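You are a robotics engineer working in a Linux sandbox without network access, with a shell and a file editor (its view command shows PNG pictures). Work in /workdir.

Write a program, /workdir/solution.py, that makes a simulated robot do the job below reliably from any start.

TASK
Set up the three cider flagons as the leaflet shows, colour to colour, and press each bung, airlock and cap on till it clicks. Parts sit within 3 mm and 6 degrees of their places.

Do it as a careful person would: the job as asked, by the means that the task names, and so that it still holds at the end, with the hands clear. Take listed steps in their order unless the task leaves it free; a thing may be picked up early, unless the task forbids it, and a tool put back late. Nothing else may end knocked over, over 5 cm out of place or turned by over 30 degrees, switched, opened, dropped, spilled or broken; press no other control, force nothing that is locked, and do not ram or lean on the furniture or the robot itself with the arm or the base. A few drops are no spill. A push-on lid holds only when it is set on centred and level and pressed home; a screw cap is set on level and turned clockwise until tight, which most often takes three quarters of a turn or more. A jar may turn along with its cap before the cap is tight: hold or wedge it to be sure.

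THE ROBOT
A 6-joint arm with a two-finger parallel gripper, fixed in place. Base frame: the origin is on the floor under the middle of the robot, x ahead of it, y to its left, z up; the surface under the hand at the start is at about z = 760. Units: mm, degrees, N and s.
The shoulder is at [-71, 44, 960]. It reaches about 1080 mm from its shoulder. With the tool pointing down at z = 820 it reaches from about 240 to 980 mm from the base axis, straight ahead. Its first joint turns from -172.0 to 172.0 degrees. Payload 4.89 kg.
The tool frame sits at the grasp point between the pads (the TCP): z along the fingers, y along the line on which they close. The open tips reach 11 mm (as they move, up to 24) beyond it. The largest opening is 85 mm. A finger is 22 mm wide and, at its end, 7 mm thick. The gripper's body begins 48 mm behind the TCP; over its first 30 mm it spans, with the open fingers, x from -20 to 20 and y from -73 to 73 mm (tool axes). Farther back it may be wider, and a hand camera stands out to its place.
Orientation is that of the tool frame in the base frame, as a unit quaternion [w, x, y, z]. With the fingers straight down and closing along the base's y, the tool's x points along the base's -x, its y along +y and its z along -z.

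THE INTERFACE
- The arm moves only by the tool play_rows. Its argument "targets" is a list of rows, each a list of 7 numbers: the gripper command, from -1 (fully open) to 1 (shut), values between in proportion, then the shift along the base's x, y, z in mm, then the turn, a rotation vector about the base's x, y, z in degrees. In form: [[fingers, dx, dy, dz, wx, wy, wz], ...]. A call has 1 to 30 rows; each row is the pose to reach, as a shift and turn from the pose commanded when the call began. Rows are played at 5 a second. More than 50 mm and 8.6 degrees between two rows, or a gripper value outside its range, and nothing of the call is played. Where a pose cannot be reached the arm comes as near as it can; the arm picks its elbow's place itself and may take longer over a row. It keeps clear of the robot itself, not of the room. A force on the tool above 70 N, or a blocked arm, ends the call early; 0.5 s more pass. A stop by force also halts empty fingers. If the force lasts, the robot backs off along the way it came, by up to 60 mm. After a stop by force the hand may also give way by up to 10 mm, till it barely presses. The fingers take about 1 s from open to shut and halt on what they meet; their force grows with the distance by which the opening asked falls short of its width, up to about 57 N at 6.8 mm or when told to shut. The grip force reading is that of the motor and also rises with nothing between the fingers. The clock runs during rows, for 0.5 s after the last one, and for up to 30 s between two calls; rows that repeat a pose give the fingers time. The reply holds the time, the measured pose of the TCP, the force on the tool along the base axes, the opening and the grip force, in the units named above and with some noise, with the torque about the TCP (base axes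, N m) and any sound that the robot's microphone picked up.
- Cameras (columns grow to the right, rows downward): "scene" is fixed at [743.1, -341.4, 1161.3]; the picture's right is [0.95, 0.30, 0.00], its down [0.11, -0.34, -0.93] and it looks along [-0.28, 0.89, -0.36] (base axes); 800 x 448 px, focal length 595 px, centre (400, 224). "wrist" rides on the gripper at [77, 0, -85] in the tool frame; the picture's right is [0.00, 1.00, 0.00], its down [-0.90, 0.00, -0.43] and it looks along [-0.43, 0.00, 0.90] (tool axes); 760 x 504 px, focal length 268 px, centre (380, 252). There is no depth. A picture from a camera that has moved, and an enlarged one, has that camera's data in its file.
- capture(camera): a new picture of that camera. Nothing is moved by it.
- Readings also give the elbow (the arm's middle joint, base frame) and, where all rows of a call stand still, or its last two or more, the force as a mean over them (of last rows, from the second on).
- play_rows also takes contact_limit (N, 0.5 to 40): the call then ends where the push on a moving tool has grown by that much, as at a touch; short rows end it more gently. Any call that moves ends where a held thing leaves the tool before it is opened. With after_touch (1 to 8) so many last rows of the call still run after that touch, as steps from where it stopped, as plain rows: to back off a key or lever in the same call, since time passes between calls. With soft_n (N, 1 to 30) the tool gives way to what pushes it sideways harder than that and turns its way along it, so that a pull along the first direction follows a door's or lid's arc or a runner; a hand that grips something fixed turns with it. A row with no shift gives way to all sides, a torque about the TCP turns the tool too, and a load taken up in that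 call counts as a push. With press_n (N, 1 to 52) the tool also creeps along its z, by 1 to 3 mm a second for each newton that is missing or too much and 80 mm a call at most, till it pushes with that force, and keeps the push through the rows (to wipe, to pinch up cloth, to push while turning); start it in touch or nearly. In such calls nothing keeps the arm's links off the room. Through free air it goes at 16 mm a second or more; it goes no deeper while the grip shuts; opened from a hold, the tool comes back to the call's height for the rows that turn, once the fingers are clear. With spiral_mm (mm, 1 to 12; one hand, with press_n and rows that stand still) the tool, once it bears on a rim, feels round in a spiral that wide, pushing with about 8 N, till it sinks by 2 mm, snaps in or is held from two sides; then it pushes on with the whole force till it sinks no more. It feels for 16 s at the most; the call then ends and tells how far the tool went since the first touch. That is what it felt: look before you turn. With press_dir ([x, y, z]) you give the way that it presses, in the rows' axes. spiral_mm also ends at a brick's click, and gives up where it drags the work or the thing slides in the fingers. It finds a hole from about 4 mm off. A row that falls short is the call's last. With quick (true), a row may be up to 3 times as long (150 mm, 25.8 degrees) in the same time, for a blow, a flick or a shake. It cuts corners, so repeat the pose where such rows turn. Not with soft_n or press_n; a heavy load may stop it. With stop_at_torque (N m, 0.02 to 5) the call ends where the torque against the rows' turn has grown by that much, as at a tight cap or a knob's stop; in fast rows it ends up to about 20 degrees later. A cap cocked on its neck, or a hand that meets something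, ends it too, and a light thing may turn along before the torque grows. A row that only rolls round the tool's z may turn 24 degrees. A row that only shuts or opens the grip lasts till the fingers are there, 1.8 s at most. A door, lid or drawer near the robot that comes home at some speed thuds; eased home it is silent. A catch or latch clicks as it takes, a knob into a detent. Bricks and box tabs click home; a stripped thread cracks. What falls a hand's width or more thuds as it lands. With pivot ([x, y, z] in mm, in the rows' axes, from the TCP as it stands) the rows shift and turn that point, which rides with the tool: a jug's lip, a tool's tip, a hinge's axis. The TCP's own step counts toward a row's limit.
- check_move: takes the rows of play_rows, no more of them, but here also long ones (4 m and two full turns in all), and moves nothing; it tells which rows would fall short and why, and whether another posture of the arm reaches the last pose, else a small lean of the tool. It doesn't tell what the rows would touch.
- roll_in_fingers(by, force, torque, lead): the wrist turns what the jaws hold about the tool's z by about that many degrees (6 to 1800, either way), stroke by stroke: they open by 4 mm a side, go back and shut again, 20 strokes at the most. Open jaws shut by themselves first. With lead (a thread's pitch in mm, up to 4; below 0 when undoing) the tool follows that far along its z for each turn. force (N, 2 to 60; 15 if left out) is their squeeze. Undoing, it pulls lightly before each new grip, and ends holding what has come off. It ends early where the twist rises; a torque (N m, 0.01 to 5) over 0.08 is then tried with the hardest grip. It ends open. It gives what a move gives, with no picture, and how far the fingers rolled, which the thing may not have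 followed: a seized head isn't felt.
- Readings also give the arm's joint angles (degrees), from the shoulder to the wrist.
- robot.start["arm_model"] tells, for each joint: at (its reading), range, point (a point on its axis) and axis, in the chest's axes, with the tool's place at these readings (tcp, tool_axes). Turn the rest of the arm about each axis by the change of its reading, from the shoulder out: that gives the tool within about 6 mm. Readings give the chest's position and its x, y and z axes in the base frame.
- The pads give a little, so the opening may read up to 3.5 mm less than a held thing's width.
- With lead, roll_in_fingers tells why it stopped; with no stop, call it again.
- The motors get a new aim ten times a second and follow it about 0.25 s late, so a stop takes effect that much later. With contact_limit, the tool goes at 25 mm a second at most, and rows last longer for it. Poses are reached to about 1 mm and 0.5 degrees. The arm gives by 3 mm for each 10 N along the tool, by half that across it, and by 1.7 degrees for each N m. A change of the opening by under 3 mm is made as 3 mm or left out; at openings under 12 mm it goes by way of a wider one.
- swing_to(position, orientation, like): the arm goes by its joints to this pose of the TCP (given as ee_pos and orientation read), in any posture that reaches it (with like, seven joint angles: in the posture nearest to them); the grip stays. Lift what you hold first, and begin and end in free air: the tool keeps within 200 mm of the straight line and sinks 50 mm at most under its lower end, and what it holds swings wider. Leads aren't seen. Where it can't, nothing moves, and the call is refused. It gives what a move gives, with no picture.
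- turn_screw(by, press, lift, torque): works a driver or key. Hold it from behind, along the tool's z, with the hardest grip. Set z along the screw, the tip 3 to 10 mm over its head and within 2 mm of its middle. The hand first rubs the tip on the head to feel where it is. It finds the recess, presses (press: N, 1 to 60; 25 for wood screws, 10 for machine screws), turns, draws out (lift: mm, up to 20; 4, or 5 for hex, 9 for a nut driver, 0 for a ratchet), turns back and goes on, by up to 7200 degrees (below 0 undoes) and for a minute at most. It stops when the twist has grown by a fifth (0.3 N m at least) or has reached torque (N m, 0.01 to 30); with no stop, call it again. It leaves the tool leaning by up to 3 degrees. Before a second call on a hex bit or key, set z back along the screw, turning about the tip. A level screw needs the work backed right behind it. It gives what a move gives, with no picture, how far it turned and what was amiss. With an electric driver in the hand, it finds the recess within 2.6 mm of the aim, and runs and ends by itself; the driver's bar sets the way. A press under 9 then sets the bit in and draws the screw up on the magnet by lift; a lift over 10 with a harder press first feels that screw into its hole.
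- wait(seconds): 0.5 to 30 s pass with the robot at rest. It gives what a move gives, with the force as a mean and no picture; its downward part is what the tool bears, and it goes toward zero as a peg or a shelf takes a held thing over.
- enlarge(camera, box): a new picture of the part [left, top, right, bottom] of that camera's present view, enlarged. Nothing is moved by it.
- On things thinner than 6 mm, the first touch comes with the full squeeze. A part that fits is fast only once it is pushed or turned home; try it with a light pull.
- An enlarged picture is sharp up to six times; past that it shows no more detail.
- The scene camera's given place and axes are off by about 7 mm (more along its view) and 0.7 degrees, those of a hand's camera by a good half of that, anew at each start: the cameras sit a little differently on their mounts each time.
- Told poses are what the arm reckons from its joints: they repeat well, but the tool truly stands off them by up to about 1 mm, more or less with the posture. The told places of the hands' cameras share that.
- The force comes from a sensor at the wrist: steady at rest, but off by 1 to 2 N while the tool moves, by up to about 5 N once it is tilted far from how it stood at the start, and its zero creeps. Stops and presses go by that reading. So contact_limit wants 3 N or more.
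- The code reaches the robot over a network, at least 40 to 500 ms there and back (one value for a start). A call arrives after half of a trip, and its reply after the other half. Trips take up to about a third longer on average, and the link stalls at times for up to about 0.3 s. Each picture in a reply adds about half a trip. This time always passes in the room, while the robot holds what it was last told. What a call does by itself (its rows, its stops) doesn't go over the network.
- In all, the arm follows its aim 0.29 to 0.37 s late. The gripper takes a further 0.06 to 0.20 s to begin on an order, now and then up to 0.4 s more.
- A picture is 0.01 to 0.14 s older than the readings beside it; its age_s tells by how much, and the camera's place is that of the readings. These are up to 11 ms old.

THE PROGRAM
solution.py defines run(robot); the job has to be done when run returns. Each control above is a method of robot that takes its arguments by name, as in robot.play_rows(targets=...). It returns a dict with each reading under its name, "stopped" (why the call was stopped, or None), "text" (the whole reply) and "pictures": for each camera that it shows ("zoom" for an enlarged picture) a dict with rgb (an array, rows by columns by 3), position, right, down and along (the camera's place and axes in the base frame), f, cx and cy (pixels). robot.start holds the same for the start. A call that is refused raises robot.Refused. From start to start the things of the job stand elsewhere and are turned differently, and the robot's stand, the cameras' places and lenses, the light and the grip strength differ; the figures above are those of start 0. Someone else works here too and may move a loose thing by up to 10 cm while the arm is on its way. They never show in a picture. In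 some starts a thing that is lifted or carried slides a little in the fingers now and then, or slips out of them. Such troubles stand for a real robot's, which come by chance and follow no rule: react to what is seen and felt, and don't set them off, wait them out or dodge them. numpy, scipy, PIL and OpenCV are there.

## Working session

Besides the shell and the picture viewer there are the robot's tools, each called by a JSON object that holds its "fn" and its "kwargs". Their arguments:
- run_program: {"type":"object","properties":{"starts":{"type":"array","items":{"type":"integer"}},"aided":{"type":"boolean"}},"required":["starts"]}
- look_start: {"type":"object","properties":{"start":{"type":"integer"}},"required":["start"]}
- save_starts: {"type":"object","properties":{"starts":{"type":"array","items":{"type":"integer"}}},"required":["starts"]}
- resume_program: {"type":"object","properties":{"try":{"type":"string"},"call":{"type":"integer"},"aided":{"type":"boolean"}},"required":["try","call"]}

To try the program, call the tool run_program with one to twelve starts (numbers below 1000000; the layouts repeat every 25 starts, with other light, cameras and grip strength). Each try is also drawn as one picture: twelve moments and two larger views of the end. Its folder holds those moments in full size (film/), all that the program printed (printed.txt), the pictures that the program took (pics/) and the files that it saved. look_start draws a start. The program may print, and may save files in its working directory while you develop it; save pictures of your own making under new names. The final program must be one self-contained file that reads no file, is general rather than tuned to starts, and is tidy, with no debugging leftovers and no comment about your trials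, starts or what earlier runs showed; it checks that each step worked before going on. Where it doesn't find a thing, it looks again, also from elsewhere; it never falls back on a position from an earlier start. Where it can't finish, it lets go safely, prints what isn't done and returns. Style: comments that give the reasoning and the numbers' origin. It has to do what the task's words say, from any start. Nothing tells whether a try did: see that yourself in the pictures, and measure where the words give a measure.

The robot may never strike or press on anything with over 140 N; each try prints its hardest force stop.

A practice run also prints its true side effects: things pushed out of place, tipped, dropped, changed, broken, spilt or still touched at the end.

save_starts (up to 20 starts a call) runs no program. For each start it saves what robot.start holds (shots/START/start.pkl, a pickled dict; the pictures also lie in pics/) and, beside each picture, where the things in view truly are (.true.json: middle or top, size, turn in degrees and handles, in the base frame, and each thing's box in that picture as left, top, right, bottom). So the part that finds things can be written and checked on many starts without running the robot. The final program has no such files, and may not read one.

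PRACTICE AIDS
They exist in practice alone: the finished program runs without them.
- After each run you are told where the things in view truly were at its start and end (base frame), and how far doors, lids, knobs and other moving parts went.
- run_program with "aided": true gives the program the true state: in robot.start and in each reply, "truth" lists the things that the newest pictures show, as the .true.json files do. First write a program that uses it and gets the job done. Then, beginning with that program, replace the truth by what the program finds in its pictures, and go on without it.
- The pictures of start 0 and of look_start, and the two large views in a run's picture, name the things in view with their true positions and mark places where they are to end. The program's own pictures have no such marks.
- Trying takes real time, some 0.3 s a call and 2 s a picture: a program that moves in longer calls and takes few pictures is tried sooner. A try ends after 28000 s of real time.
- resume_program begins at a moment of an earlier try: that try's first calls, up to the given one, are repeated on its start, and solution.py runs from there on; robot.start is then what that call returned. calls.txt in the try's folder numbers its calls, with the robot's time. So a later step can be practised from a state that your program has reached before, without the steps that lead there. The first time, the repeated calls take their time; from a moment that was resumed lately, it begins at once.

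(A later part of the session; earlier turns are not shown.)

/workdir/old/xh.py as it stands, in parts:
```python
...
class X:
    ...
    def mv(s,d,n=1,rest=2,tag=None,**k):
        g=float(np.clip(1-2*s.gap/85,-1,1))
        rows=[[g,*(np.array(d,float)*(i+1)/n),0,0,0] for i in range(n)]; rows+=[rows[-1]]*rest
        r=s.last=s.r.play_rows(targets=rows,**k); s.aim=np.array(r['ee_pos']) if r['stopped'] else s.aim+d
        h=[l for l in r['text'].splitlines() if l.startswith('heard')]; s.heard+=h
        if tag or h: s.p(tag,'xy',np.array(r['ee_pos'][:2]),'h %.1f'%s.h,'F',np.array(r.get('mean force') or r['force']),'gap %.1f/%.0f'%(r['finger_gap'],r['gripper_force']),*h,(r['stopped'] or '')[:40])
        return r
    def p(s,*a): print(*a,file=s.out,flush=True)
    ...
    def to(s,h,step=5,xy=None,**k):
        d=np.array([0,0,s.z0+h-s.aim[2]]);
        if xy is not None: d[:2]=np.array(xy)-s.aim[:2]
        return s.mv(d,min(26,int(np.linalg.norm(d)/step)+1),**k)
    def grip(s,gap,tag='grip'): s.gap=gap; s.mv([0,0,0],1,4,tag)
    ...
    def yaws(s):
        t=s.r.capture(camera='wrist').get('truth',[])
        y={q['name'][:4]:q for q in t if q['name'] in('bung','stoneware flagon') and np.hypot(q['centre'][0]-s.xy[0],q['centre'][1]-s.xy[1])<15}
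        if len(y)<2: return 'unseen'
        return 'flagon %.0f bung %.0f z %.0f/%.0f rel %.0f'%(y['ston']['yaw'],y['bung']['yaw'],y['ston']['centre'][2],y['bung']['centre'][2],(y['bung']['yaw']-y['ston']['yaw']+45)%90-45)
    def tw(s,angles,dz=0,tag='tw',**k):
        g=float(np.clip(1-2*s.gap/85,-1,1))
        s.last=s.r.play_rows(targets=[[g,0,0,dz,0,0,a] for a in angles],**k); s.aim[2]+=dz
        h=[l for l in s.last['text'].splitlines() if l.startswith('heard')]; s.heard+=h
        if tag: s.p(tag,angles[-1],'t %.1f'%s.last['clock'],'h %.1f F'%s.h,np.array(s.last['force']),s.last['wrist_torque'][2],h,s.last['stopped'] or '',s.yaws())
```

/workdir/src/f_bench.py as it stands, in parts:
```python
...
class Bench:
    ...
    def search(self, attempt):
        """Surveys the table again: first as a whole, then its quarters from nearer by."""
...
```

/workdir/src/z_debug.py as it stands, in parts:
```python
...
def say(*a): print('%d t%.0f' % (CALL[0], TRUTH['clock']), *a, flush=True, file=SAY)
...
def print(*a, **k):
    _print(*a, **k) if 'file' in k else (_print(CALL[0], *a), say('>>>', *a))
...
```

```bash
cd /workdir; awk '$1>=398 && $1<=414' runs/031_start18/trace.txt | cut -c1-170; echo;  awk '$1>=326 && $1<=343' runs/031_start23/trace.txt | cut -c1-170; echo; n=$(grep "sunk to 5.4" runs/031_start22/say.txt | cut -d' ' -f1); awk -v n=$n '$1>=n && $1<=n+11' runs/031_start22/trace.txt | cut -c1-170
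```

```text
398 t878.1 n8 d [ 0.   0.  15.9] at [693.1 450.2 910.2] miss [0.2 0.  0.3] F [3.4 0.8 1.7] T [0.01, 0.06, 0.02] gap 30.9/60  
399 t880.0 n3 d [0. 0. 0.] at [692.3 450.2 909. ] miss [-0.6  0.  -0.9] F [1.2 0.3 0.5] T [-0.07, 0.12, 0.02] gap 49.6/0  
400 t881.9 n5 d [ 0.4 -0.  40. ] at [692.5 450.1 949.4] miss [-0.8 -0.1 -0.5] F [ 1.2  0.1 -0.4] T [-0.04, 0.21, -0.02] gap 49.6/0  
401 t885.0 n9 d [ -0.8  -0.4 -13.9] at [692.  450.  935.5] miss [-0.5  0.2 -0.5] F [ 1.   0.5 -0.3] T [-0.12, 0.14, 0.02] gap 49.6/0  
402 t887.3 n3 d [0. 0. 0.] at [692.  450.  935.6] miss [-0.5  0.2 -0.4] F [ 1.   0.5 -0.2] T [-0.15, 0.15, 0.02] gap 0.0/49  
403 t889.0 n4 d [0. 0. 0.] at [692.  450.  935.6] miss [-0.5  0.2 -0.4] F [ 0.9  0.5 -0.3] T [-0.11, 0.16, 0.01] gap 0.0/49  
404 t891.7 n15 d [  0.    0.  -28.3] at [692.2 450.4 922.2] miss [-0.3  0.6 14.5] F [1.1 0.5 0.8] T [-0.1, 0.16, 0.01] gap 0.0/51 4.0 stopped in row 10: the force on the 
405 t893.2 n3 d [ 0.   0.  -2.5] at [692.1 450.4 922.2] miss [-0.1  0.   2.5] F [-0.4  0.2  5.7] T [-0.13, 0.1, 0.01] gap 0.0/51  
406 t894.7 n3 d [ 0.   0.  -2.5] at [692.1 450.4 922.2] miss [-0.1  0.   5. ] F [-0.8 -0.1  8.8] T [-0.16, 0.15, 0.02] gap 0.0/51  
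407 t896.1 n3 d [ 0.   0.  -2.5] at [692.1 450.4 922.2] miss [-0.1  0.   7.5] F [-1.2 -0.6 12.8] T [-0.14, 0.22, 0.03] gap 0.0/51  
408 t897.6 n3 d [ 0.   0.  -2.5] at [692.1 450.4 922.2] miss [-0.1  0.  10. ] F [-1.8 -0.9 18.7] T [-0.18, 0.29, 0.03] gap 0.0/51  
409 t899.1 n3 d [ 0.   0.  -2.5] at [692.1 450.4 922. ] miss [-0.1  0.  12.3] F [-2.5 -0.6 23.6] T [-0.2, 0.33, 0.02] gap 0.0/51  
410 t900.5 n3 d [ 0.   0.  -2.5] at [692.2 450.2 922. ] miss [ 0.  -0.2 14.8] F [-3.4  0.4 27. ] T [-0.13, 0.34, 0.02] gap 0.0/51  
411 t902.0 n3 d [ 0.   0.  -2.5] at [692.1 450.4 921.6] miss [-0.1  0.  16.9] F [-4.  -1.5 31. ] T [-0.22, 0.31, 0.02] gap 0.0/51  
412 t903.5 n3 d [ 0.   0.  -2.5] at [692.6 450.4 917.5] miss [ 0.4  0.  15.3] F [-0.1  0.9  1.2] T [-0.22, 0.14, 0.01] gap 0.0/50  stopped in row 3: the force on the tool
413 t905.2 n4 d [-0.1 -0.6 12.7] at [692.6 450.2 929.5] miss [ 0.1  0.4 -0.7] F [0.5 0.2 0.2] T [-0.08, 0.11, -0.01] gap 0.0/49  
414 t907.7 n12 d [  0.    0.  -22.5] at [692.5 450.5 917.4] miss [-0.   0.7  9.7] F [0.8 0.6 1.2] T [-0.1, 0.11, 0.01] gap 0.0/48 4.0 stopped in row 9: the force on the t

326 t822.4 n3 d [ 0.   0.  -2.5] at [808.1 -13.4 912.9] miss [0.1 0.  9.7] F [-3.2  0.4 20.2] T [0.07, 0.11, -0.06] gap 30.8/56  
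327 t824.0 n3 d [ 0.   0.  -2.5] at [808.1 -13.3 912.9] miss [ 0.1  0.1 12.2] F [-3.7  0.9 24.2] T [0.03, 0.2, -0.04] gap 30.8/58  
328 t825.7 n3 d [ 0.   0.  -2.5] at [808.3 -13.3 912.7] miss [ 0.3  0.1 14.5] F [-4.4  0.9 29.7] T [0.08, 0.19, -0.04] gap 30.8/57  
329 t828.4 n8 d [ 0.   0.  14.5] at [808.2 -13.1 912.8] miss [0.2 0.3 0.1] F [2.7 0.  2.2] T [0.02, -0.16, -0.03] gap 30.8/57  
330 t830.5 n3 d [0. 0. 0.] at [807.8 -13.6 912.4] miss [-0.2 -0.2 -0.3] F [0.4 0.5 1. ] T [-0.02, 0.0, 0.0] gap 49.6/0  
331 t832.4 n4 d [ 0.3  0.1 40. ] at [807.4 -13.7 952.3] miss [-0.9 -0.4 -0.4] F [-0.1  0.4  0.3] T [-0.08, -0.06, -0.02] gap 49.6/0  
332 t835.5 n9 d [ -0.8   0.3 -15.9] at [807.1 -12.5 936. ] miss [-0.4  0.5 -0.8] F [ 0.4 -0.   1.4] T [0.0, 0.01, 0.01] gap 49.6/0  
333 t837.9 n3 d [0. 0. 0.] at [807.1 -12.6 936.1] miss [-0.4  0.4 -0.7] F [0.4 0.  1.7] T [-0.03, 0.01, 0.01] gap 0.0/40  
334 t839.8 n4 d [0. 0. 0.] at [807.1 -12.6 936.1] miss [-0.4  0.4 -0.7] F [0.4 0.  1.7] T [-0.03, -0.01, 0.01] gap 0.0/41  
335 t842.7 n15 d [  0.    0.  -28.3] at [807.4 -12.9 923.9] miss [-0.1  0.1 15.4] F [-0.2  0.7  1.3] T [-0.09, -0.05, -0.01] gap 0.0/41 4.0 stopped in row 10: the force o
336 t844.4 n3 d [ 0.   0.  -2.5] at [807.3 -12.9 923.9] miss [-0.1  0.   2.5] F [-1.5  0.6  6.6] T [-0.03, -0.05, -0.01] gap 0.0/41  
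337 t846.1 n3 d [ 0.   0.  -2.5] at [807.3 -12.9 923.9] miss [-0.1  0.   5. ] F [-1.8  1.2 10.5] T [-0.08, 0.03, -0.01] gap 0.0/47  
338 t847.7 n3 d [ 0.   0.  -2.5] at [807.4 -12.9 923.9] miss [0.  0.  7.5] F [-2.3  0.9 13.7] T [-0.02, 0.08, -0.02] gap 0.0/46  
339 t849.4 n3 d [ 0.   0.  -2.5] at [807.4 -12.9 923.4] miss [0.  0.  9.5] F [-3.3  1.  18.9] T [-0.02, 0.12, -0.02] gap 0.0/47  
340 t851.1 n3 d [ 0.   0.  -2.5] at [807.1 -13.  922.3] miss [-0.3 -0.1 10.9] F [-4.2  1.2 22.4] T [-0.03, 0.08, -0.02] gap 0.0/47  
341 t852.8 n3 d [ 0.   0.  -2.5] at [807.3 -12.7 921.6] miss [-0.1  0.2 12.7] F [-4.2  1.3 25. ] T [-0.05, 0.16, -0.01] gap 0.0/47  
342 t854.4 n3 d [ 0.   0.  -2.5] at [807.5 -12.9 917.4] miss [ 0.1  0.  11. ] F [-1.5  0.2  3.1] T [0.06, -0.04, 0.02] gap 0.0/40  stopped in row 3: the force on the tool
343 t856.3 n4 d [-0.  -0.1 14.5] at [807.4 -13.  931.3] miss [-0.1 -0.  -0.6] F [-0.2 -0.2  0.9] T [0.02, 0.0, -0.01] gap 0.0/40  

196 t504.0 n15 d [  0.    0.  -28.3] at [575.2 637.8 924. ] miss [-0.4 -0.  15.4] F [-1.1 -0.3  0.7] T [0.02, -0.09, 0.02] gap 0.0/45 4.0 stopped in row 10: the force on 
197 t505.6 n3 d [ 0.   0.  -2.5] at [575.2 637.8 923.9] miss [0.  0.  2.4] F [-1.2 -0.5  5.6] T [-0.02, -0.04, 0.04] gap 0.0/45  
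198 t507.2 n3 d [ 0.   0.  -2.5] at [575.1 637.8 923.9] miss [-0.1  0.   4.9] F [-1.6 -1.   9.4] T [-0.03, -0.03, 0.05] gap 0.0/45  
199 t508.9 n3 d [ 0.   0.  -2.5] at [575.1 637.7 923.9] miss [-0.1 -0.1  7.4] F [-2.  -1.3 12.9] T [-0.06, 0.0, 0.05] gap 0.0/45  
200 t510.5 n3 d [ 0.   0.  -2.5] at [575.  637.7 923.9] miss [-0.2 -0.1  9.9] F [-2.6 -1.8 18.3] T [-0.1, 0.02, 0.06] gap 0.0/46  
201 t512.1 n3 d [ 0.   0.  -2.5] at [575.  637.6 923.6] miss [-0.2 -0.2 12.1] F [-2.9 -2.1 21.7] T [-0.12, 0.04, 0.06] gap 0.0/46  
202 t513.7 n3 d [ 0.   0.  -2.5] at [575.  637.8 922.5] miss [-0.2  0.  13.5] F [-3.3 -2.5 23.9] T [-0.12, 0.06, 0.07] gap 0.0/45  
203 t515.3 n3 d [ 0.   0.  -2.5] at [575.  637.7 921.4] miss [-0.2 -0.1 14.9] F [-3.6 -2.8 27.1] T [-0.16, 0.12, 0.08] gap 0.0/46  
204 t516.9 n3 d [ 0.   0.  -2.5] at [575.2 637.6 917.7] miss [ 0.  -0.2 13.7] F [-2.5 -2.5 23.7] T [-0.16, 0.13, 0.06] gap 0.0/46   heard: snap
205 t518.9 n5 d [ 0.4  0.  28. ] at [575.3 637.7 931.6] miss [-0.3 -0.1 -0.4] F [-0.7 -0.2 -0. ] T [0.06, -0.08, 0.02] gap 0.0/45  
206 t521.7 n12 d [  0.    0.  -23.4] at [575.3 637.7 917.7] miss [-0.3 -0.1  9.1] F [0.  0.7 0.7] T [-0.06, -0.03, 0.03] gap 0.0/46 4.0 stopped in row 10: the force on th
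207 t523.8 n5 d [ 0.3  0.1 34.2] at [575.6 637.9 951.8] miss [-0.   0.1 -0.1] F [-0.5  0.2 -0.5] T [-0.05, -0.06, 0.02] gap 0.0/45  
```

```bash
cd /workdir; cat > t15.py <<'E'
import re,glob,sys
for f in sorted(glob.glob(f'runs/{sys.argv[1]}*/say.txt')):
    L=open(f).read().splitlines(); T={int(l.split()[0]):l for l in open(f.replace('say','trace'))}
    last={}
    for i,l in enumerate(L):
        m=re.search(r'stack (\w+) astray (\S+)',l)
        if m: last[m[1]]=float(m[2])
        m=re.search(r'turned home (\w+)',l)
        if m:
            c=m[1]; n=int(l.split()[0]); a=max(int(x.split()[0]) for x in L[:i] if 'pressed' in x)
            nxt=next((x for x in L[i:] if f'stack {c} astray' in x),None)
            if not nxt: continue
            tz=[]
            for k in range(a+1,n):
                if k in T:
                    t=float(re.search(r'T \[.*, (\S+)\]',T[k])[1]); g=float(re.search(r'gap (\S+)/',T[k])[1])
                    tz.append('%d'%round(t*100)+('*' if 'snap' in T[k] else '') if g<34 else '|')
            s=re.sub(r'(\| )+','| ',' '.join(tz))
            print(f[5:-8],c[0],'drag %4.0f'%(float(re.search(r'astray (\S+)',nxt)[1])-last[c]),'rel',nxt.split('bungrel')[1].split()[0] if 'bungrel' in nxt else '?',s[-80:])
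E
python t15.py 031
```

```text
031_start12 r drag   -9 rel -5 2 | 3 2 10 7 10 8 11 12 7 0 7 3* 0 | -1 -2 31 10 | 5 6 -15 -8 |
031_start12 y drag   -9 rel -5 1 | 3 2 7 5 6 12 14 12 11* -2 | 6 5 10 12 | 3 3 -8 -1 |
031_start12 b drag    4 rel -4 2 1 10 10 13 11 10 10 9 9 10 10 10 6 6 4 12 10 -3* 1 | 0 -5 32 15 | 7 7 -15 -6 |
031_start17 r drag   -3 rel 2 3 | 3 0 7 13 10 10 9 12 12 16 12 6 7* 4 |
031_start17 r drag   -3 rel 2 3 | 3 0 6 -3* -4 | 0 -3 21 5 | 4 4 -16 1 |
031_start17 y drag   -9 rel -6 2 | 2 3 7 9 8 7 7 13 5 10 10 13 8 3 5 9 14 7 1* -3 | -1 -3 19 12 | 7 11 -6 0 |
031_start18 r drag  -12 rel -4 2 | 3 2 6 4 3 13 13 12 5 8* 5 | 3 1 23 4 | 6 9 -12 -3 |
031_start18 y drag   -9 rel -4 2 | 2 3 9 3 4 4 3 4 9 3 4 5 11 11 10 11 9 14 13 1* -1 | 1 3 23 9 | 8 9 -12 1 |
031_start18 b drag  -11 rel -5 1 | 3 1 21 4 | 4 6 -16 -3 |
031_start19 r drag    3 rel -3 -1 | 0 0 8 5 8 9 2 11 4 2 1 8 7 2 4 6 4 5 1* -2 | -3 -4 20 4 | 2 4 -9 -4 |
031_start19 y drag  -11 rel -4 -1 | -1 1 -1 2 6 0* -8 | -3 -5 27 19 | 2 -1 -13 -4 |
031_start19 b drag    0 rel 0 -2 | 0 1 5 4 6 4 2 0 2 2 4 2 6 7 -2 7 3 5 4* -1 | -1 -4 13 4 | 0 4 -12 -6 |
031_start20 r drag  -11 rel -3 0 | 0 -1 7 5 -1* -2 | 0 0 27 12 | 6 8 -13 -2 |
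031_start20 y drag   -8 rel -4 2 | 2 3 4 6 4 5 5 6 5 5 4 1 2 8 9 7 6 7 9 -3* -5 | -1 -2 30 8 | 2 6 -12 -1 |
031_start20 b drag   -8 rel -3 1 | 1 1 6 7 5 0 2 5 3 4 6 8 -3 0* -3 | -3 -7 23 6 | 6 8 -16 -6 |
031_start21 r drag  -11 rel -3 0 | 1 1 3 8 6 9 5 9 3* -1 | 3 -1 12 11 | 4 8 -14 -5 |
031_start21 y drag  -10 rel -5 0 | -1 1 6 3 | 4 2 -8 -3 |
031_start21 b drag   -7 rel -3 0 | 1 1 3 4 5* 3 | -1 -2 22 11 | 5 8 -8 0 |
031_start22 r drag  -18 rel -8 2 | 6 9 18 12 | 9 8 8 9 |
031_start22 y drag   -6 rel -5 2 | 1 2 6 8 0* -4 | 1 6 29 13 | 8 16 0 5 |
031_start22 b drag    1 rel -2 2 | 2 4 6 6 7 1 5 6 7 6 6 12 8 2 10 11 2 6 -1* -2 | -1 -6 19 3 | 6 6 -11 -2 |
031_start23 r drag  -11 rel -3 -1 -1 | 0 0 7 11 8 3 3 9 3 9 8 5 7 7* -3 | -1 -3 23 3 | 3 6 -13 -4 |
031_start23 y drag   -2 rel -3 0 | 0 -1 19 3 | 2 3 -14 -2 |
031_start23 b drag    1 rel -4 0 -1 | 0 0 8 9 8 9 8 9 8 9 9 10* -2 | 0 1 23* 2 | 1 5 -17 -6 |
```

```bash
cd /workdir; awk '$1>=207 && $1<=228' runs/031_start22/trace.txt | cut -c1-150; awk '$1>=190 && $1<=250' runs/031_start22/say.txt | cut -c1-150
```

```text
207 t523.8 n5 d [ 0.3  0.1 34.2] at [575.6 637.9 951.8] miss [-0.   0.1 -0.1] F [-0.5  0.2 -0.5] T [-0.05, -0.06, 0.02] gap 0.0/45  
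208 t526.8 n9 d [ 0.   0.  -4.4] at [575.9 637.9 947.7] miss [0.3 0.1 0.3] F [-0.5  0.1 -0. ] T [-0.01, -0.08, 0.02] gap 0.0/45  
209 t529.3 n3 d [0. 0. 0.] at [575.8 637.9 947.8] miss [0.2 0.1 0.4] F [-0.5  0.1 -0. ] T [-0.02, -0.06, 0.02] gap 47.3/0  
210 t530.7 n2 d [0. 0. 0.] at [575.8 637.9 947.8] miss [0.2 0.1 0.4] F [-0.5  0.1  0. ] T [0.01, -0.06, 0.03] gap 47.3/0  
211 t533.9 n11 d [ -0.2  -0.1 -40.4] at [575.7 638.1 906.9] miss [ 0.3  0.3 -0.1] F [-0.5 -0.2  0. ] T [0.02, -0.05, 0.03] gap 46.8/0 5.0 
212 t536.1 n3 d [0. 0. 0.] at [575.7 638.2 907. ] miss [ 0.3  0.4 -0. ] F [-0.4  0.2  0.6] T [-0.03, -0.02, 0.06] gap 30.4/56  
213 t538.1 n5 d [ 0.   0.  -4.8] at [575.7 638.2 907. ] miss [0.3 0.4 4.7] F [-2.  -0.7  9.6] T [0.05, -0.17, 0.09] gap 30.4/56  
214 t540.6 n7 d [-0.   0.1  0. ] at [576.2 637.7 906.9] miss [ 0.8 -0.1  4.6] F [-0.7 -1.2 10.1] T [-0.12, 0.02, 0.18] gap 30.4/55  
215 t542.2 n3 d [0.  0.  4.6] at [576.2 637.7 906.9] miss [ 0.8 -0.1  0. ] F [-0.4  0.6  0.1] T [-0.03, -0.12, 0.12] gap 30.4/56  
216 t544.3 n3 d [0. 0. 0.] at [576.2 637.7 906.9] miss [ 0.8 -0.1  0. ] F [-0.6  0.3  0.1] T [-0.02, -0.07, 0.02] gap 47.3/0  
217 t546.2 n4 d [ 0.  0. 40.] at [575.4 637.7 946.7] miss [ 0.  -0.1 -0.2] F [-0.6  0.   0.1] T [0.0, -0.07, 0.02] gap 47.3/0  
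218 t549.5 n10 d [ 0.2 -0.   0.5] at [575.6 637.9 947.2] miss [-0.   0.1 -0.2] F [-0.4 -0.1 -0.2] T [0.01, -0.1, 0.01] gap 47.3/0  
219 t551.0 n3 d [0. 0. 0.] at [575.6 637.9 947.2] miss [-0.   0.1 -0.2] F [-0.5 -0.1 -0.2] T [-0.02, -0.07, 0.0] gap 47.3/0  
220 t552.5 n2 d [0. 0. 0.] at [575.6 637.9 947.2] miss [-0.   0.1 -0.2] F [-0.5 -0.1 -0.2] T [0.01, -0.05, 0.01] gap 47.3/0  
221 t555.5 n10 d [  0.   -0.1 -39.8] at [575.6 637.7 907.3] miss [-0.  -0.1 -0.3] F [-0.6  0.4  0. ] T [-0.07, -0.08, 0.03] gap 47.3/0 5.0 
222 t557.7 n3 d [0. 0. 0.] at [575.6 637.7 907.6] miss [-0.  -0.1 -0. ] F [-0.8 -0.   0.1] T [-0.03, -0.1, 0.09] gap 29.9/53  
223 t559.7 n5 d [ 0.   0.  -4.8] at [575.6 637.7 907.6] miss [-0.  -0.1  4.7] F [-2.  -1.   9.5] T [0.06, -0.14, 0.08] gap 29.9/53  
224 t561.3 n3 d [0. 0. 0.] at [575.8 637.5 907.3] miss [ 0.2 -0.3  4.4] F [-1.6 -1.6  8.7] T [-0.05, -0.07, 0.08] gap 29.1/49  
225 t562.9 n3 d [0.  0.  4.4] at [575.8 637.6 907.2] miss [ 0.2 -0.2 -0.1] F [-0.9 -0.3  0.3] T [0.1, -0.16, 0.09] gap 29.1/48  
226 t564.9 n3 d [0. 0. 0.] at [575.8 637.6 907.3] miss [ 0.2 -0.2  0. ] F [-0.8 -0.1  0.1] T [0.0, -0.11, 0.02] gap 46.8/0  
227 t566.7 n4 d [ 0.  0. 40.] at [575.7 637.6 946.8] miss [ 0.1 -0.2 -0.5] F [-0.8  0.1 -0.2] T [-0.03, -0.1, 0.01] gap 46.8/0  
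228 t571.6 n19 d [ -29.  -113.6   69.1] at [ 546.8  524.2 1016.2] miss [ 0.1  0.  -0.2] F [ 0.6 -1.8  1.7] T [-0.04, 0.14, 0.14] gap 46.8/0  
192 t494   hand at red bung 26 lean 0
196 t504   sunk to 5.4 F [-1.1 -0.3  0.7] gap 0.0 
204 t517    ! ['heard: snap']  F [-2.5, -2.5, 23.7]
204 t517   pushed to -0.9 F [-2.5 -2.5 23.7] gap 0.0
206 t522   sunk to -0.9 F [0.  0.7 0.7] gap 0.0 
207 t524   pressed red bung clicked
207 t524   hand at red bung 15.5 lean 0
217 t546   hand at red bung 15.5 lean 0
227 t567   turned home red bung
234 t580   label 1.00 red err [-0.  -0.1  0.9] tilt 0/0 label -0 bungrel -8
234 t580   stack red astray -18.1 err [-0.  -0.1  0.9] tilt 0/0 label -0 bungrel -8 [-108.2   -0.7    6. ]
234 t580   hand at red flagon 117.5 lean 0
250 t615   label 1.00 red err [0.5 0.2 0.9] tilt 0/0 label -0 bungrel -8
250 t615   stack red astray -1.0 err [0.5 0.2 0.9] tilt 0/0 label -0 bungrel -8 [-108.1   -0.     6. ]
```

```bash
cd /workdir; ls runs/031_start22 | head -20; sed -n 222,226p runs/031_start22/calls.txt | cut -c1-400
```

```text
calls.txt
film
film.png
log.pkl
pics
printed.txt
say.txt
solution.py
trace.txt
222 557.7 s play_rows
223 559.7 s play_rows
224 561.3 s play_rows
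225 562.9 s play_rows
226 564.9 s play_rows
```

```bash
cd /workdir; cat old/xh.py; ls old
```

```text
import numpy as np
np.set_printoptions(precision=1,suppress=True,linewidth=200)
class X:
    def __init__(s,robot,gap,z0,xy):
        s.r=robot; s.gap=gap; s.z0=z0; s.xy=xy; s.out=open('x.txt','w'); s.last=robot.start; s.aim=np.array(robot.start['ee_pos'],float); s.heard=[]
    def mv(s,d,n=1,rest=2,tag=None,**k):
        g=float(np.clip(1-2*s.gap/85,-1,1))
        rows=[[g,*(np.array(d,float)*(i+1)/n),0,0,0] for i in range(n)]; rows+=[rows[-1]]*rest
        r=s.last=s.r.play_rows(targets=rows,**k); s.aim=np.array(r['ee_pos']) if r['stopped'] else s.aim+d
        h=[l for l in r['text'].splitlines() if l.startswith('heard')]; s.heard+=h
        if tag or h: s.p(tag,'xy',np.array(r['ee_pos'][:2]),'h %.1f'%s.h,'F',np.array(r.get('mean force') or r['force']),'gap %.1f/%.0f'%(r['finger_gap'],r['gripper_force']),*h,(r['stopped'] or '')[:40])
        return r
    def p(s,*a): print(*a,file=s.out,flush=True)
    @property
    def h(s): return s.last['ee_pos'][2]-s.z0
    @property
    def F(s): return (s.last.get('mean force') or s.last['force'])[2]
    def to(s,h,step=5,xy=None,**k):
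        d=np.array([0,0,s.z0+h-s.aim[2]]);
        if xy is not None: d[:2]=np.array(xy)-s.aim[:2]
        return s.mv(d,min(26,int(np.linalg.norm(d)/step)+1),**k)
    def grip(s,gap,tag='grip'): s.gap=gap; s.mv([0,0,0],1,4,tag)
    def truth(s):
        t=s.r.capture(camera='wrist').get('truth',[])
        s.p('    ',[(x['name'][:5],x['centre'],x['tilt']) for x in t if x['name'] in('bung','stoneware flagon','airlock','dust cap') and np.hypot(x['centre'][0]-s.xy[0],x['centre'][1]-s.xy[1])<15])
    def press(s,htop,limit=50):
        s.heard=[]; s.to(htop+25); s.grip(0,None); s.to(htop+14,xy=s.xy); s.to(htop-6,2,contact_limit=4.,tag='touch')
        while s.F<limit and not s.heard: s.mv([0,0,-3],2,1,'press')
        s.to(htop+25); s.truth()
    def yaws(s):
        t=s.r.capture(camera='wrist').get('truth',[])
        y={q['name'][:4]:q for q in t if q['name'] in('bung','stoneware flagon') and np.hypot(q['centre'][0]-s.xy[0],q['centre'][1]-s.xy[1])<15}
        if len(y)<2: return 'unseen'
        return 'flagon %.0f bung %.0f z %.0f/%.0f rel %.0f'%(y['ston']['yaw'],y['bung']['yaw'],y['ston']['centre'][2],y['bung']['centre'][2],(y['bung']['yaw']-y['ston']['yaw']+45)%90-45)
    def tw(s,angles,dz=0,tag='tw',**k):
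        g=float(np.clip(1-2*s.gap/85,-1,1))
        s.last=s.r.play_rows(targets=[[g,0,0,dz,0,0,a] for a in angles],**k); s.aim[2]+=dz
        h=[l for l in s.last['text'].splitlines() if l.startswith('heard')]; s.heard+=h
        if tag: s.p(tag,angles[-1],'t %.1f'%s.last['clock'],'h %.1f F'%s.h,np.array(s.last['force']),s.last['wrist_torque'][2],h,s.last['stopped'] or '',s.yaws())
e1.py
e2.py
e3.py
e4.py
m1.py
m2.py
m3.py
m4.py
m5.py
m6.py
src_ctx5
x_flip.py
xh.py
xlib.py
```

```bash
cd /workdir; cat old/xh.py > solution.py; cat >> solution.py <<'E'
from scipy.spatial.transform import Rotation as Ro
def yaw(x):
    w,a,b,c=x.last['orientation']; m=Ro.from_quat([a,b,c,w]).as_matrix(); return np.degrees(np.arctan2(m[1,1],m[0,1]))
def run(robot):
    x=X(robot,47,907.2,(575.7,637.9))
    x.mv([0,0,0],1,4); x.to(30,xy=x.xy); x.p(x.yaws())
    x.tw([-8,-16,-24,-32,-32,-32],tag=None)
    for k in range(18):
        x.to(0,10); x.grip(19,None); t1=x.last['wrist_torque'][2]; g1=x.last['finger_gap']
        x.mv([0,0,0],1,12); t2=x.last['wrist_torque'][2]; g2=x.last['finger_gap']; y=yaw(x)
        x.grip(47,None); x.to(30,10); x.p('hand %.1f'%y,g1,g2,t1,t2,x.yaws())
        x.tw([4,4,4],tag=None)
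E
```

```text
(no output)
```

{"fn": "resume_program", "kwargs": {"try": "031_start22", "call": 207, "aided": true}}

```text
start 22: the program ran to its end; ended at 806 s after 130 calls; force stops 0; side effects: none; picture: runs/032_start22/film.png
truly, at the start (base frame, mm): stoneware flagon middle [433.0, 672.0, 807.0], turned -38.0 degrees; stoneware flagon middle [547.0, 818.0, 807.0], turned 78.0 degrees; stoneware flagon middle [323.0, 526.0, 807.0], turned -16.0 degrees; bung middle [715.0, 620.0, 753.0], turned -68.0 degrees; airlock middle [704.0, 320.0, 756.0], turned -30.0 degrees; dust cap middle [541.0, 488.0, 746.0], turned -70.0 degrees; bung middle [488.0, 424.0, 753.0], turned 99.0 degrees; airlock middle [899.0, 350.0, 756.0], turned -113.0 degrees; dust cap middle [584.0, 316.0, 746.0], turned -73.0 degrees; bung middle [591.0, 420.0, 753.0], turned -75.0 degrees; airlock middle [749.0, 201.0, 756.0], turned -71.0 degrees; dust cap middle [460.0, 539.0, 746.0], turned 78.0 degrees; apple middle [105.0, 630.0, 792.0], turned 130.0 degrees; apple middle [169.0, 694.0, 791.0], turned -145.0 degrees; apple middle [41.0, 567.0, 793.0], turned -153.0 degrees; quince middle [258.0, 774.0, 801.0], turned 44.0 degrees
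truly, at the end (base frame, mm): stoneware flagon middle [575.0, 638.0, 813.0], turned -45.0 degrees; stoneware flagon middle [653.0, 561.0, 813.0], turned -46.0 degrees; stoneware flagon middle [728.0, 485.0, 813.0], turned -45.0 degrees; bung middle [575.0, 638.0, 881.0], turned -141.0 degrees; airlock middle [704.0, 320.0, 756.0], turned -30.0 degrees; dust cap middle [541.0, 488.0, 746.0], turned -70.0 degrees; bung middle [488.0, 424.0, 753.0], turned 99.0 degrees; airlock middle [484.0, 335.0, 756.0], turned 90.0 degrees; dust cap middle [584.0, 316.0, 746.0], turned -73.0 degrees; bung middle [591.0, 420.0, 753.0], turned -75.0 degrees; airlock middle [749.0, 201.0, 756.0], turned -71.0 degrees; dust cap middle [460.0, 539.0, 746.0], turned 78.0 degrees; cider flagons leaflet middle [875.0, 678.0, 873.0], turned -49.0 degrees; quince middle [258.0, 774.0, 801.0], turned 44.0 degrees; airlock stand middle [815.0, 413.0, 755.0], turned -45.0 degrees; tumbler middle [466.0, 1018.0, 808.0], turned -45.0 degrees
truly, parts that move: right balance pan turns from -10 (shut) to 10 (open) degrees: 0 at the start, 0 to 0 on the way, 0 at the end; left balance pan turns from -10 (shut) to 10 (open) degrees: 0 at the start, 0 to 0 on the way, 0 at the end
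```

```bash
cd /workdir; cat runs/032_start22/x.txt
```

```text
flagon -45 bung -144 z 813/881 rel -9
hand -121.7 28.9 28.9 0.05 0.07 flagon -45 bung -144 z 813/881 rel -9
hand -118.0 28.9 28.9 0.03 0.05 flagon -45 bung -142 z 813/881 rel -7
hand -113.8 29.6 29.6 0.04 0.05 flagon -45 bung -142 z 813/881 rel -7
hand -109.9 29.9 29.9 0.04 0.05 flagon -45 bung -142 z 813/881 rel -7
hand -106.1 30.4 30.4 0.04 0.05 flagon -45 bung -141 z 813/881 rel -6
hand -101.8 30.7 30.7 0.04 0.04 flagon -45 bung -141 z 813/881 rel -6
hand -98.0 30.7 30.7 0.04 0.04 flagon -45 bung -141 z 813/881 rel -6
hand -94.0 30.7 30.7 0.03 0.04 flagon -45 bung -141 z 813/881 rel -6
hand -89.8 30.7 30.7 0.03 0.04 flagon -45 bung -141 z 813/881 rel -6
hand -86.0 30.4 30.4 0.04 0.05 flagon -45 bung -141 z 813/881 rel -6
hand -81.7 29.9 29.9 0.04 0.04 flagon -45 bung -141 z 813/881 rel -6
hand -77.9 29.1 29.1 0.05 0.05 flagon -45 bung -141 z 813/881 rel -6
hand -73.8 28.3 28.3 0.03 0.03 flagon -45 bung -141 z 813/881 rel -6
hand -70.0 29.1 29.1 -0.01 0.0 flagon -45 bung -141 z 813/881 rel -6
hand -65.9 29.9 29.9 0.03 0.04 flagon -45 bung -141 z 813/881 rel -6
hand -61.9 30.4 30.4 0.03 0.03 flagon -45 bung -141 z 813/881 rel -6
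hand -58.0 30.7 30.7 0.03 0.04 flagon -45 bung -141 z 813/881 rel -6
hand -53.6 30.7 30.7 0.03 0.03 flagon -45 bung -141 z 813/881 rel -6
```

```bash
cd /workdir
cat old/xh.py > solution.py; cat >> solution.py <<'E'
from scipy.spatial.transform import Rotation as Ro
def yaw(x):
    w,a,b,c=x.last['orientation']; m=Ro.from_quat([a,b,c,w]).as_matrix(); return np.degrees(np.arctan2(m[1,1],m[0,1]))
def rot(x,a,step=3):
    n=int(np.ceil(abs(a)/step)) or 1; x.tw([a*(i+1)/n for i in range(n)],tag=None); return x.last['wrist_torque'][2]
def run(robot):
    x=X(robot,47,907.2,(575.7,637.9)); rng=np.random.default_rng(0)
    x.mv([0,0,0],1,4); x.to(30,xy=x.xy); x.p(x.yaws())
    def cycle(off,legs):
        s=x.yaws(); f=float(s.split()[1]); want=f+22.5+off; want=-90+(want+90+22.5)%45-22.5
        rot(x,want-yaw(x),8); x.to(0,10); x.grip(19,None); g=x.last['finger_gap']; x.to(-4.8,1,rest=0)
        ts=[(rot(x,a),x.last['finger_gap']) for a in legs]
        x.to(0,2,rest=0); x.grip(47,None); x.to(30,10); x.p(off,legs,'from',s[:12],s[-6:],g,ts,x.yaws())
    for pre,off in ((None,0),(16,0),(-16,2),(16,-2),(-16,-2),(16,2),(7,0),(None,0)):
        if pre: cycle(0,[pre])
        cycle(off,[-12,24,-15])
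E
```

```text
(no output)
```

{"fn": "resume_program", "kwargs": {"try": "031_start22", "call": 207, "aided": true}}

```text
start 22: the program ran to its end; ended at 815 s after 159 calls; force stops 0; side effects: none; picture: runs/033_start22/film.png
truly, at the start (base frame, mm): stoneware flagon middle [433.0, 672.0, 807.0], turned -38.0 degrees; stoneware flagon middle [547.0, 818.0, 807.0], turned 78.0 degrees; stoneware flagon middle [323.0, 526.0, 807.0], turned -16.0 degrees; bung middle [715.0, 620.0, 753.0], turned -68.0 degrees; airlock middle [704.0, 320.0, 756.0], turned -30.0 degrees; dust cap middle [541.0, 488.0, 746.0], turned -70.0 degrees; bung middle [488.0, 424.0, 753.0], turned 99.0 degrees; airlock middle [899.0, 350.0, 756.0], turned -113.0 degrees; dust cap middle [584.0, 316.0, 746.0], turned -73.0 degrees; bung middle [591.0, 420.0, 753.0], turned -75.0 degrees; airlock middle [749.0, 201.0, 756.0], turned -71.0 degrees; dust cap middle [460.0, 539.0, 746.0], turned 78.0 degrees; apple middle [105.0, 630.0, 792.0], turned 130.0 degrees; apple middle [169.0, 694.0, 791.0], turned -145.0 degrees; apple middle [41.0, 567.0, 793.0], turned -153.0 degrees; quince middle [258.0, 774.0, 801.0], turned 44.0 degrees
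truly, at the end (base frame, mm): stoneware flagon middle [576.0, 638.0, 813.0], turned -37.0 degrees; stoneware flagon middle [653.0, 561.0, 813.0], turned -46.0 degrees; stoneware flagon middle [728.0, 485.0, 813.0], turned -45.0 degrees; bung middle [576.0, 638.0, 881.0], turned -131.0 degrees; airlock middle [704.0, 320.0, 756.0], turned -30.0 degrees; dust cap middle [541.0, 488.0, 746.0], turned -70.0 degrees; bung middle [488.0, 424.0, 753.0], turned 99.0 degrees; airlock middle [484.0, 335.0, 756.0], turned 90.0 degrees; dust cap middle [584.0, 316.0, 746.0], turned -73.0 degrees; bung middle [591.0, 420.0, 753.0], turned -75.0 degrees; airlock middle [749.0, 201.0, 756.0], turned -71.0 degrees; dust cap middle [460.0, 539.0, 746.0], turned 78.0 degrees; cider flagons leaflet middle [875.0, 678.0, 873.0], turned -49.0 degrees; quince middle [258.0, 774.0, 801.0], turned 44.0 degrees; airlock stand middle [815.0, 413.0, 755.0], turned -45.0 degrees; tumbler middle [466.0, 1018.0, 808.0], turned -45.0 degrees
```

```bash
cd /workdir; cat runs/033_start22/x.txt
```

```text
flagon -45 bung -144 z 813/881 rel -9
0 [-12, 24, -15] from flagon -45 b rel -9 29.9 [(0.3, 28.9), (-0.12, 28.9), (0.15, 28.9)] flagon -43 bung -139 z 813/881 rel -6
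0 [16] from flagon -43 b rel -6 29.6 [(-0.11, 29.6)] flagon -41 bung -122 z 813/881 rel 9
0 [-12, 24, -15] from flagon -41 b  rel 9 29.9 [(0.12, 29.9), (-0.17, 28.9), (0.08, 28.9)] flagon -39 bung -133 z 813/881 rel -4
0 [-16] from flagon -39 b rel -4 29.1 [(0.33, 28.9)] flagon -44 bung -145 z 813/881 rel -11
2 [-12, 24, -15] from flagon -44 b el -11 30.4 [(0.15, 28.9), (-0.18, 28.9), (0.19, 28.9)] flagon -43 bung -136 z 813/881 rel -3
0 [16] from flagon -43 b rel -3 29.1 [(-0.17, 29.1)] flagon -39 bung -120 z 813/881 rel 9
-2 [-12, 24, -15] from flagon -39 b  rel 9 30.4 [(0.12, 30.4), (-0.16, 28.9), (0.1, 28.9)] flagon -39 bung -133 z 813/881 rel -4
0 [-16] from flagon -39 b rel -4 29.1 [(0.2, 28.9)] flagon -44 bung -145 z 813/881 rel -11
-2 [-12, 24, -15] from flagon -44 b el -11 29.9 [(0.3, 28.9), (-0.09, 28.9), (0.09, 28.9)] flagon -46 bung -140 z 813/881 rel -4
0 [16] from flagon -46 b rel -4 29.1 [(-0.2, 29.1)] flagon -42 bung -123 z 813/881 rel 9
2 [-12, 24, -15] from flagon -42 b  rel 9 29.6 [(0.18, 29.6), (-0.19, 28.9), (0.18, 28.9)] flagon -40 bung -132 z 813/881 rel -2
0 [7] from flagon -40 b rel -2 28.9 [(-0.09, 28.9)] flagon -39 bung -125 z 813/881 rel 4
0 [-12, 24, -15] from flagon -39 b  rel 4 29.1 [(0.25, 29.1), (-0.16, 28.9), (0.14, 28.9)] flagon -38 bung -132 z 813/881 rel -4
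0 [-12, 24, -15] from flagon -38 b rel -4 29.1 [(0.25, 28.9), (-0.15, 28.9), (0.14, 28.9)] flagon -37 bung -131 z 813/881 rel -4
```

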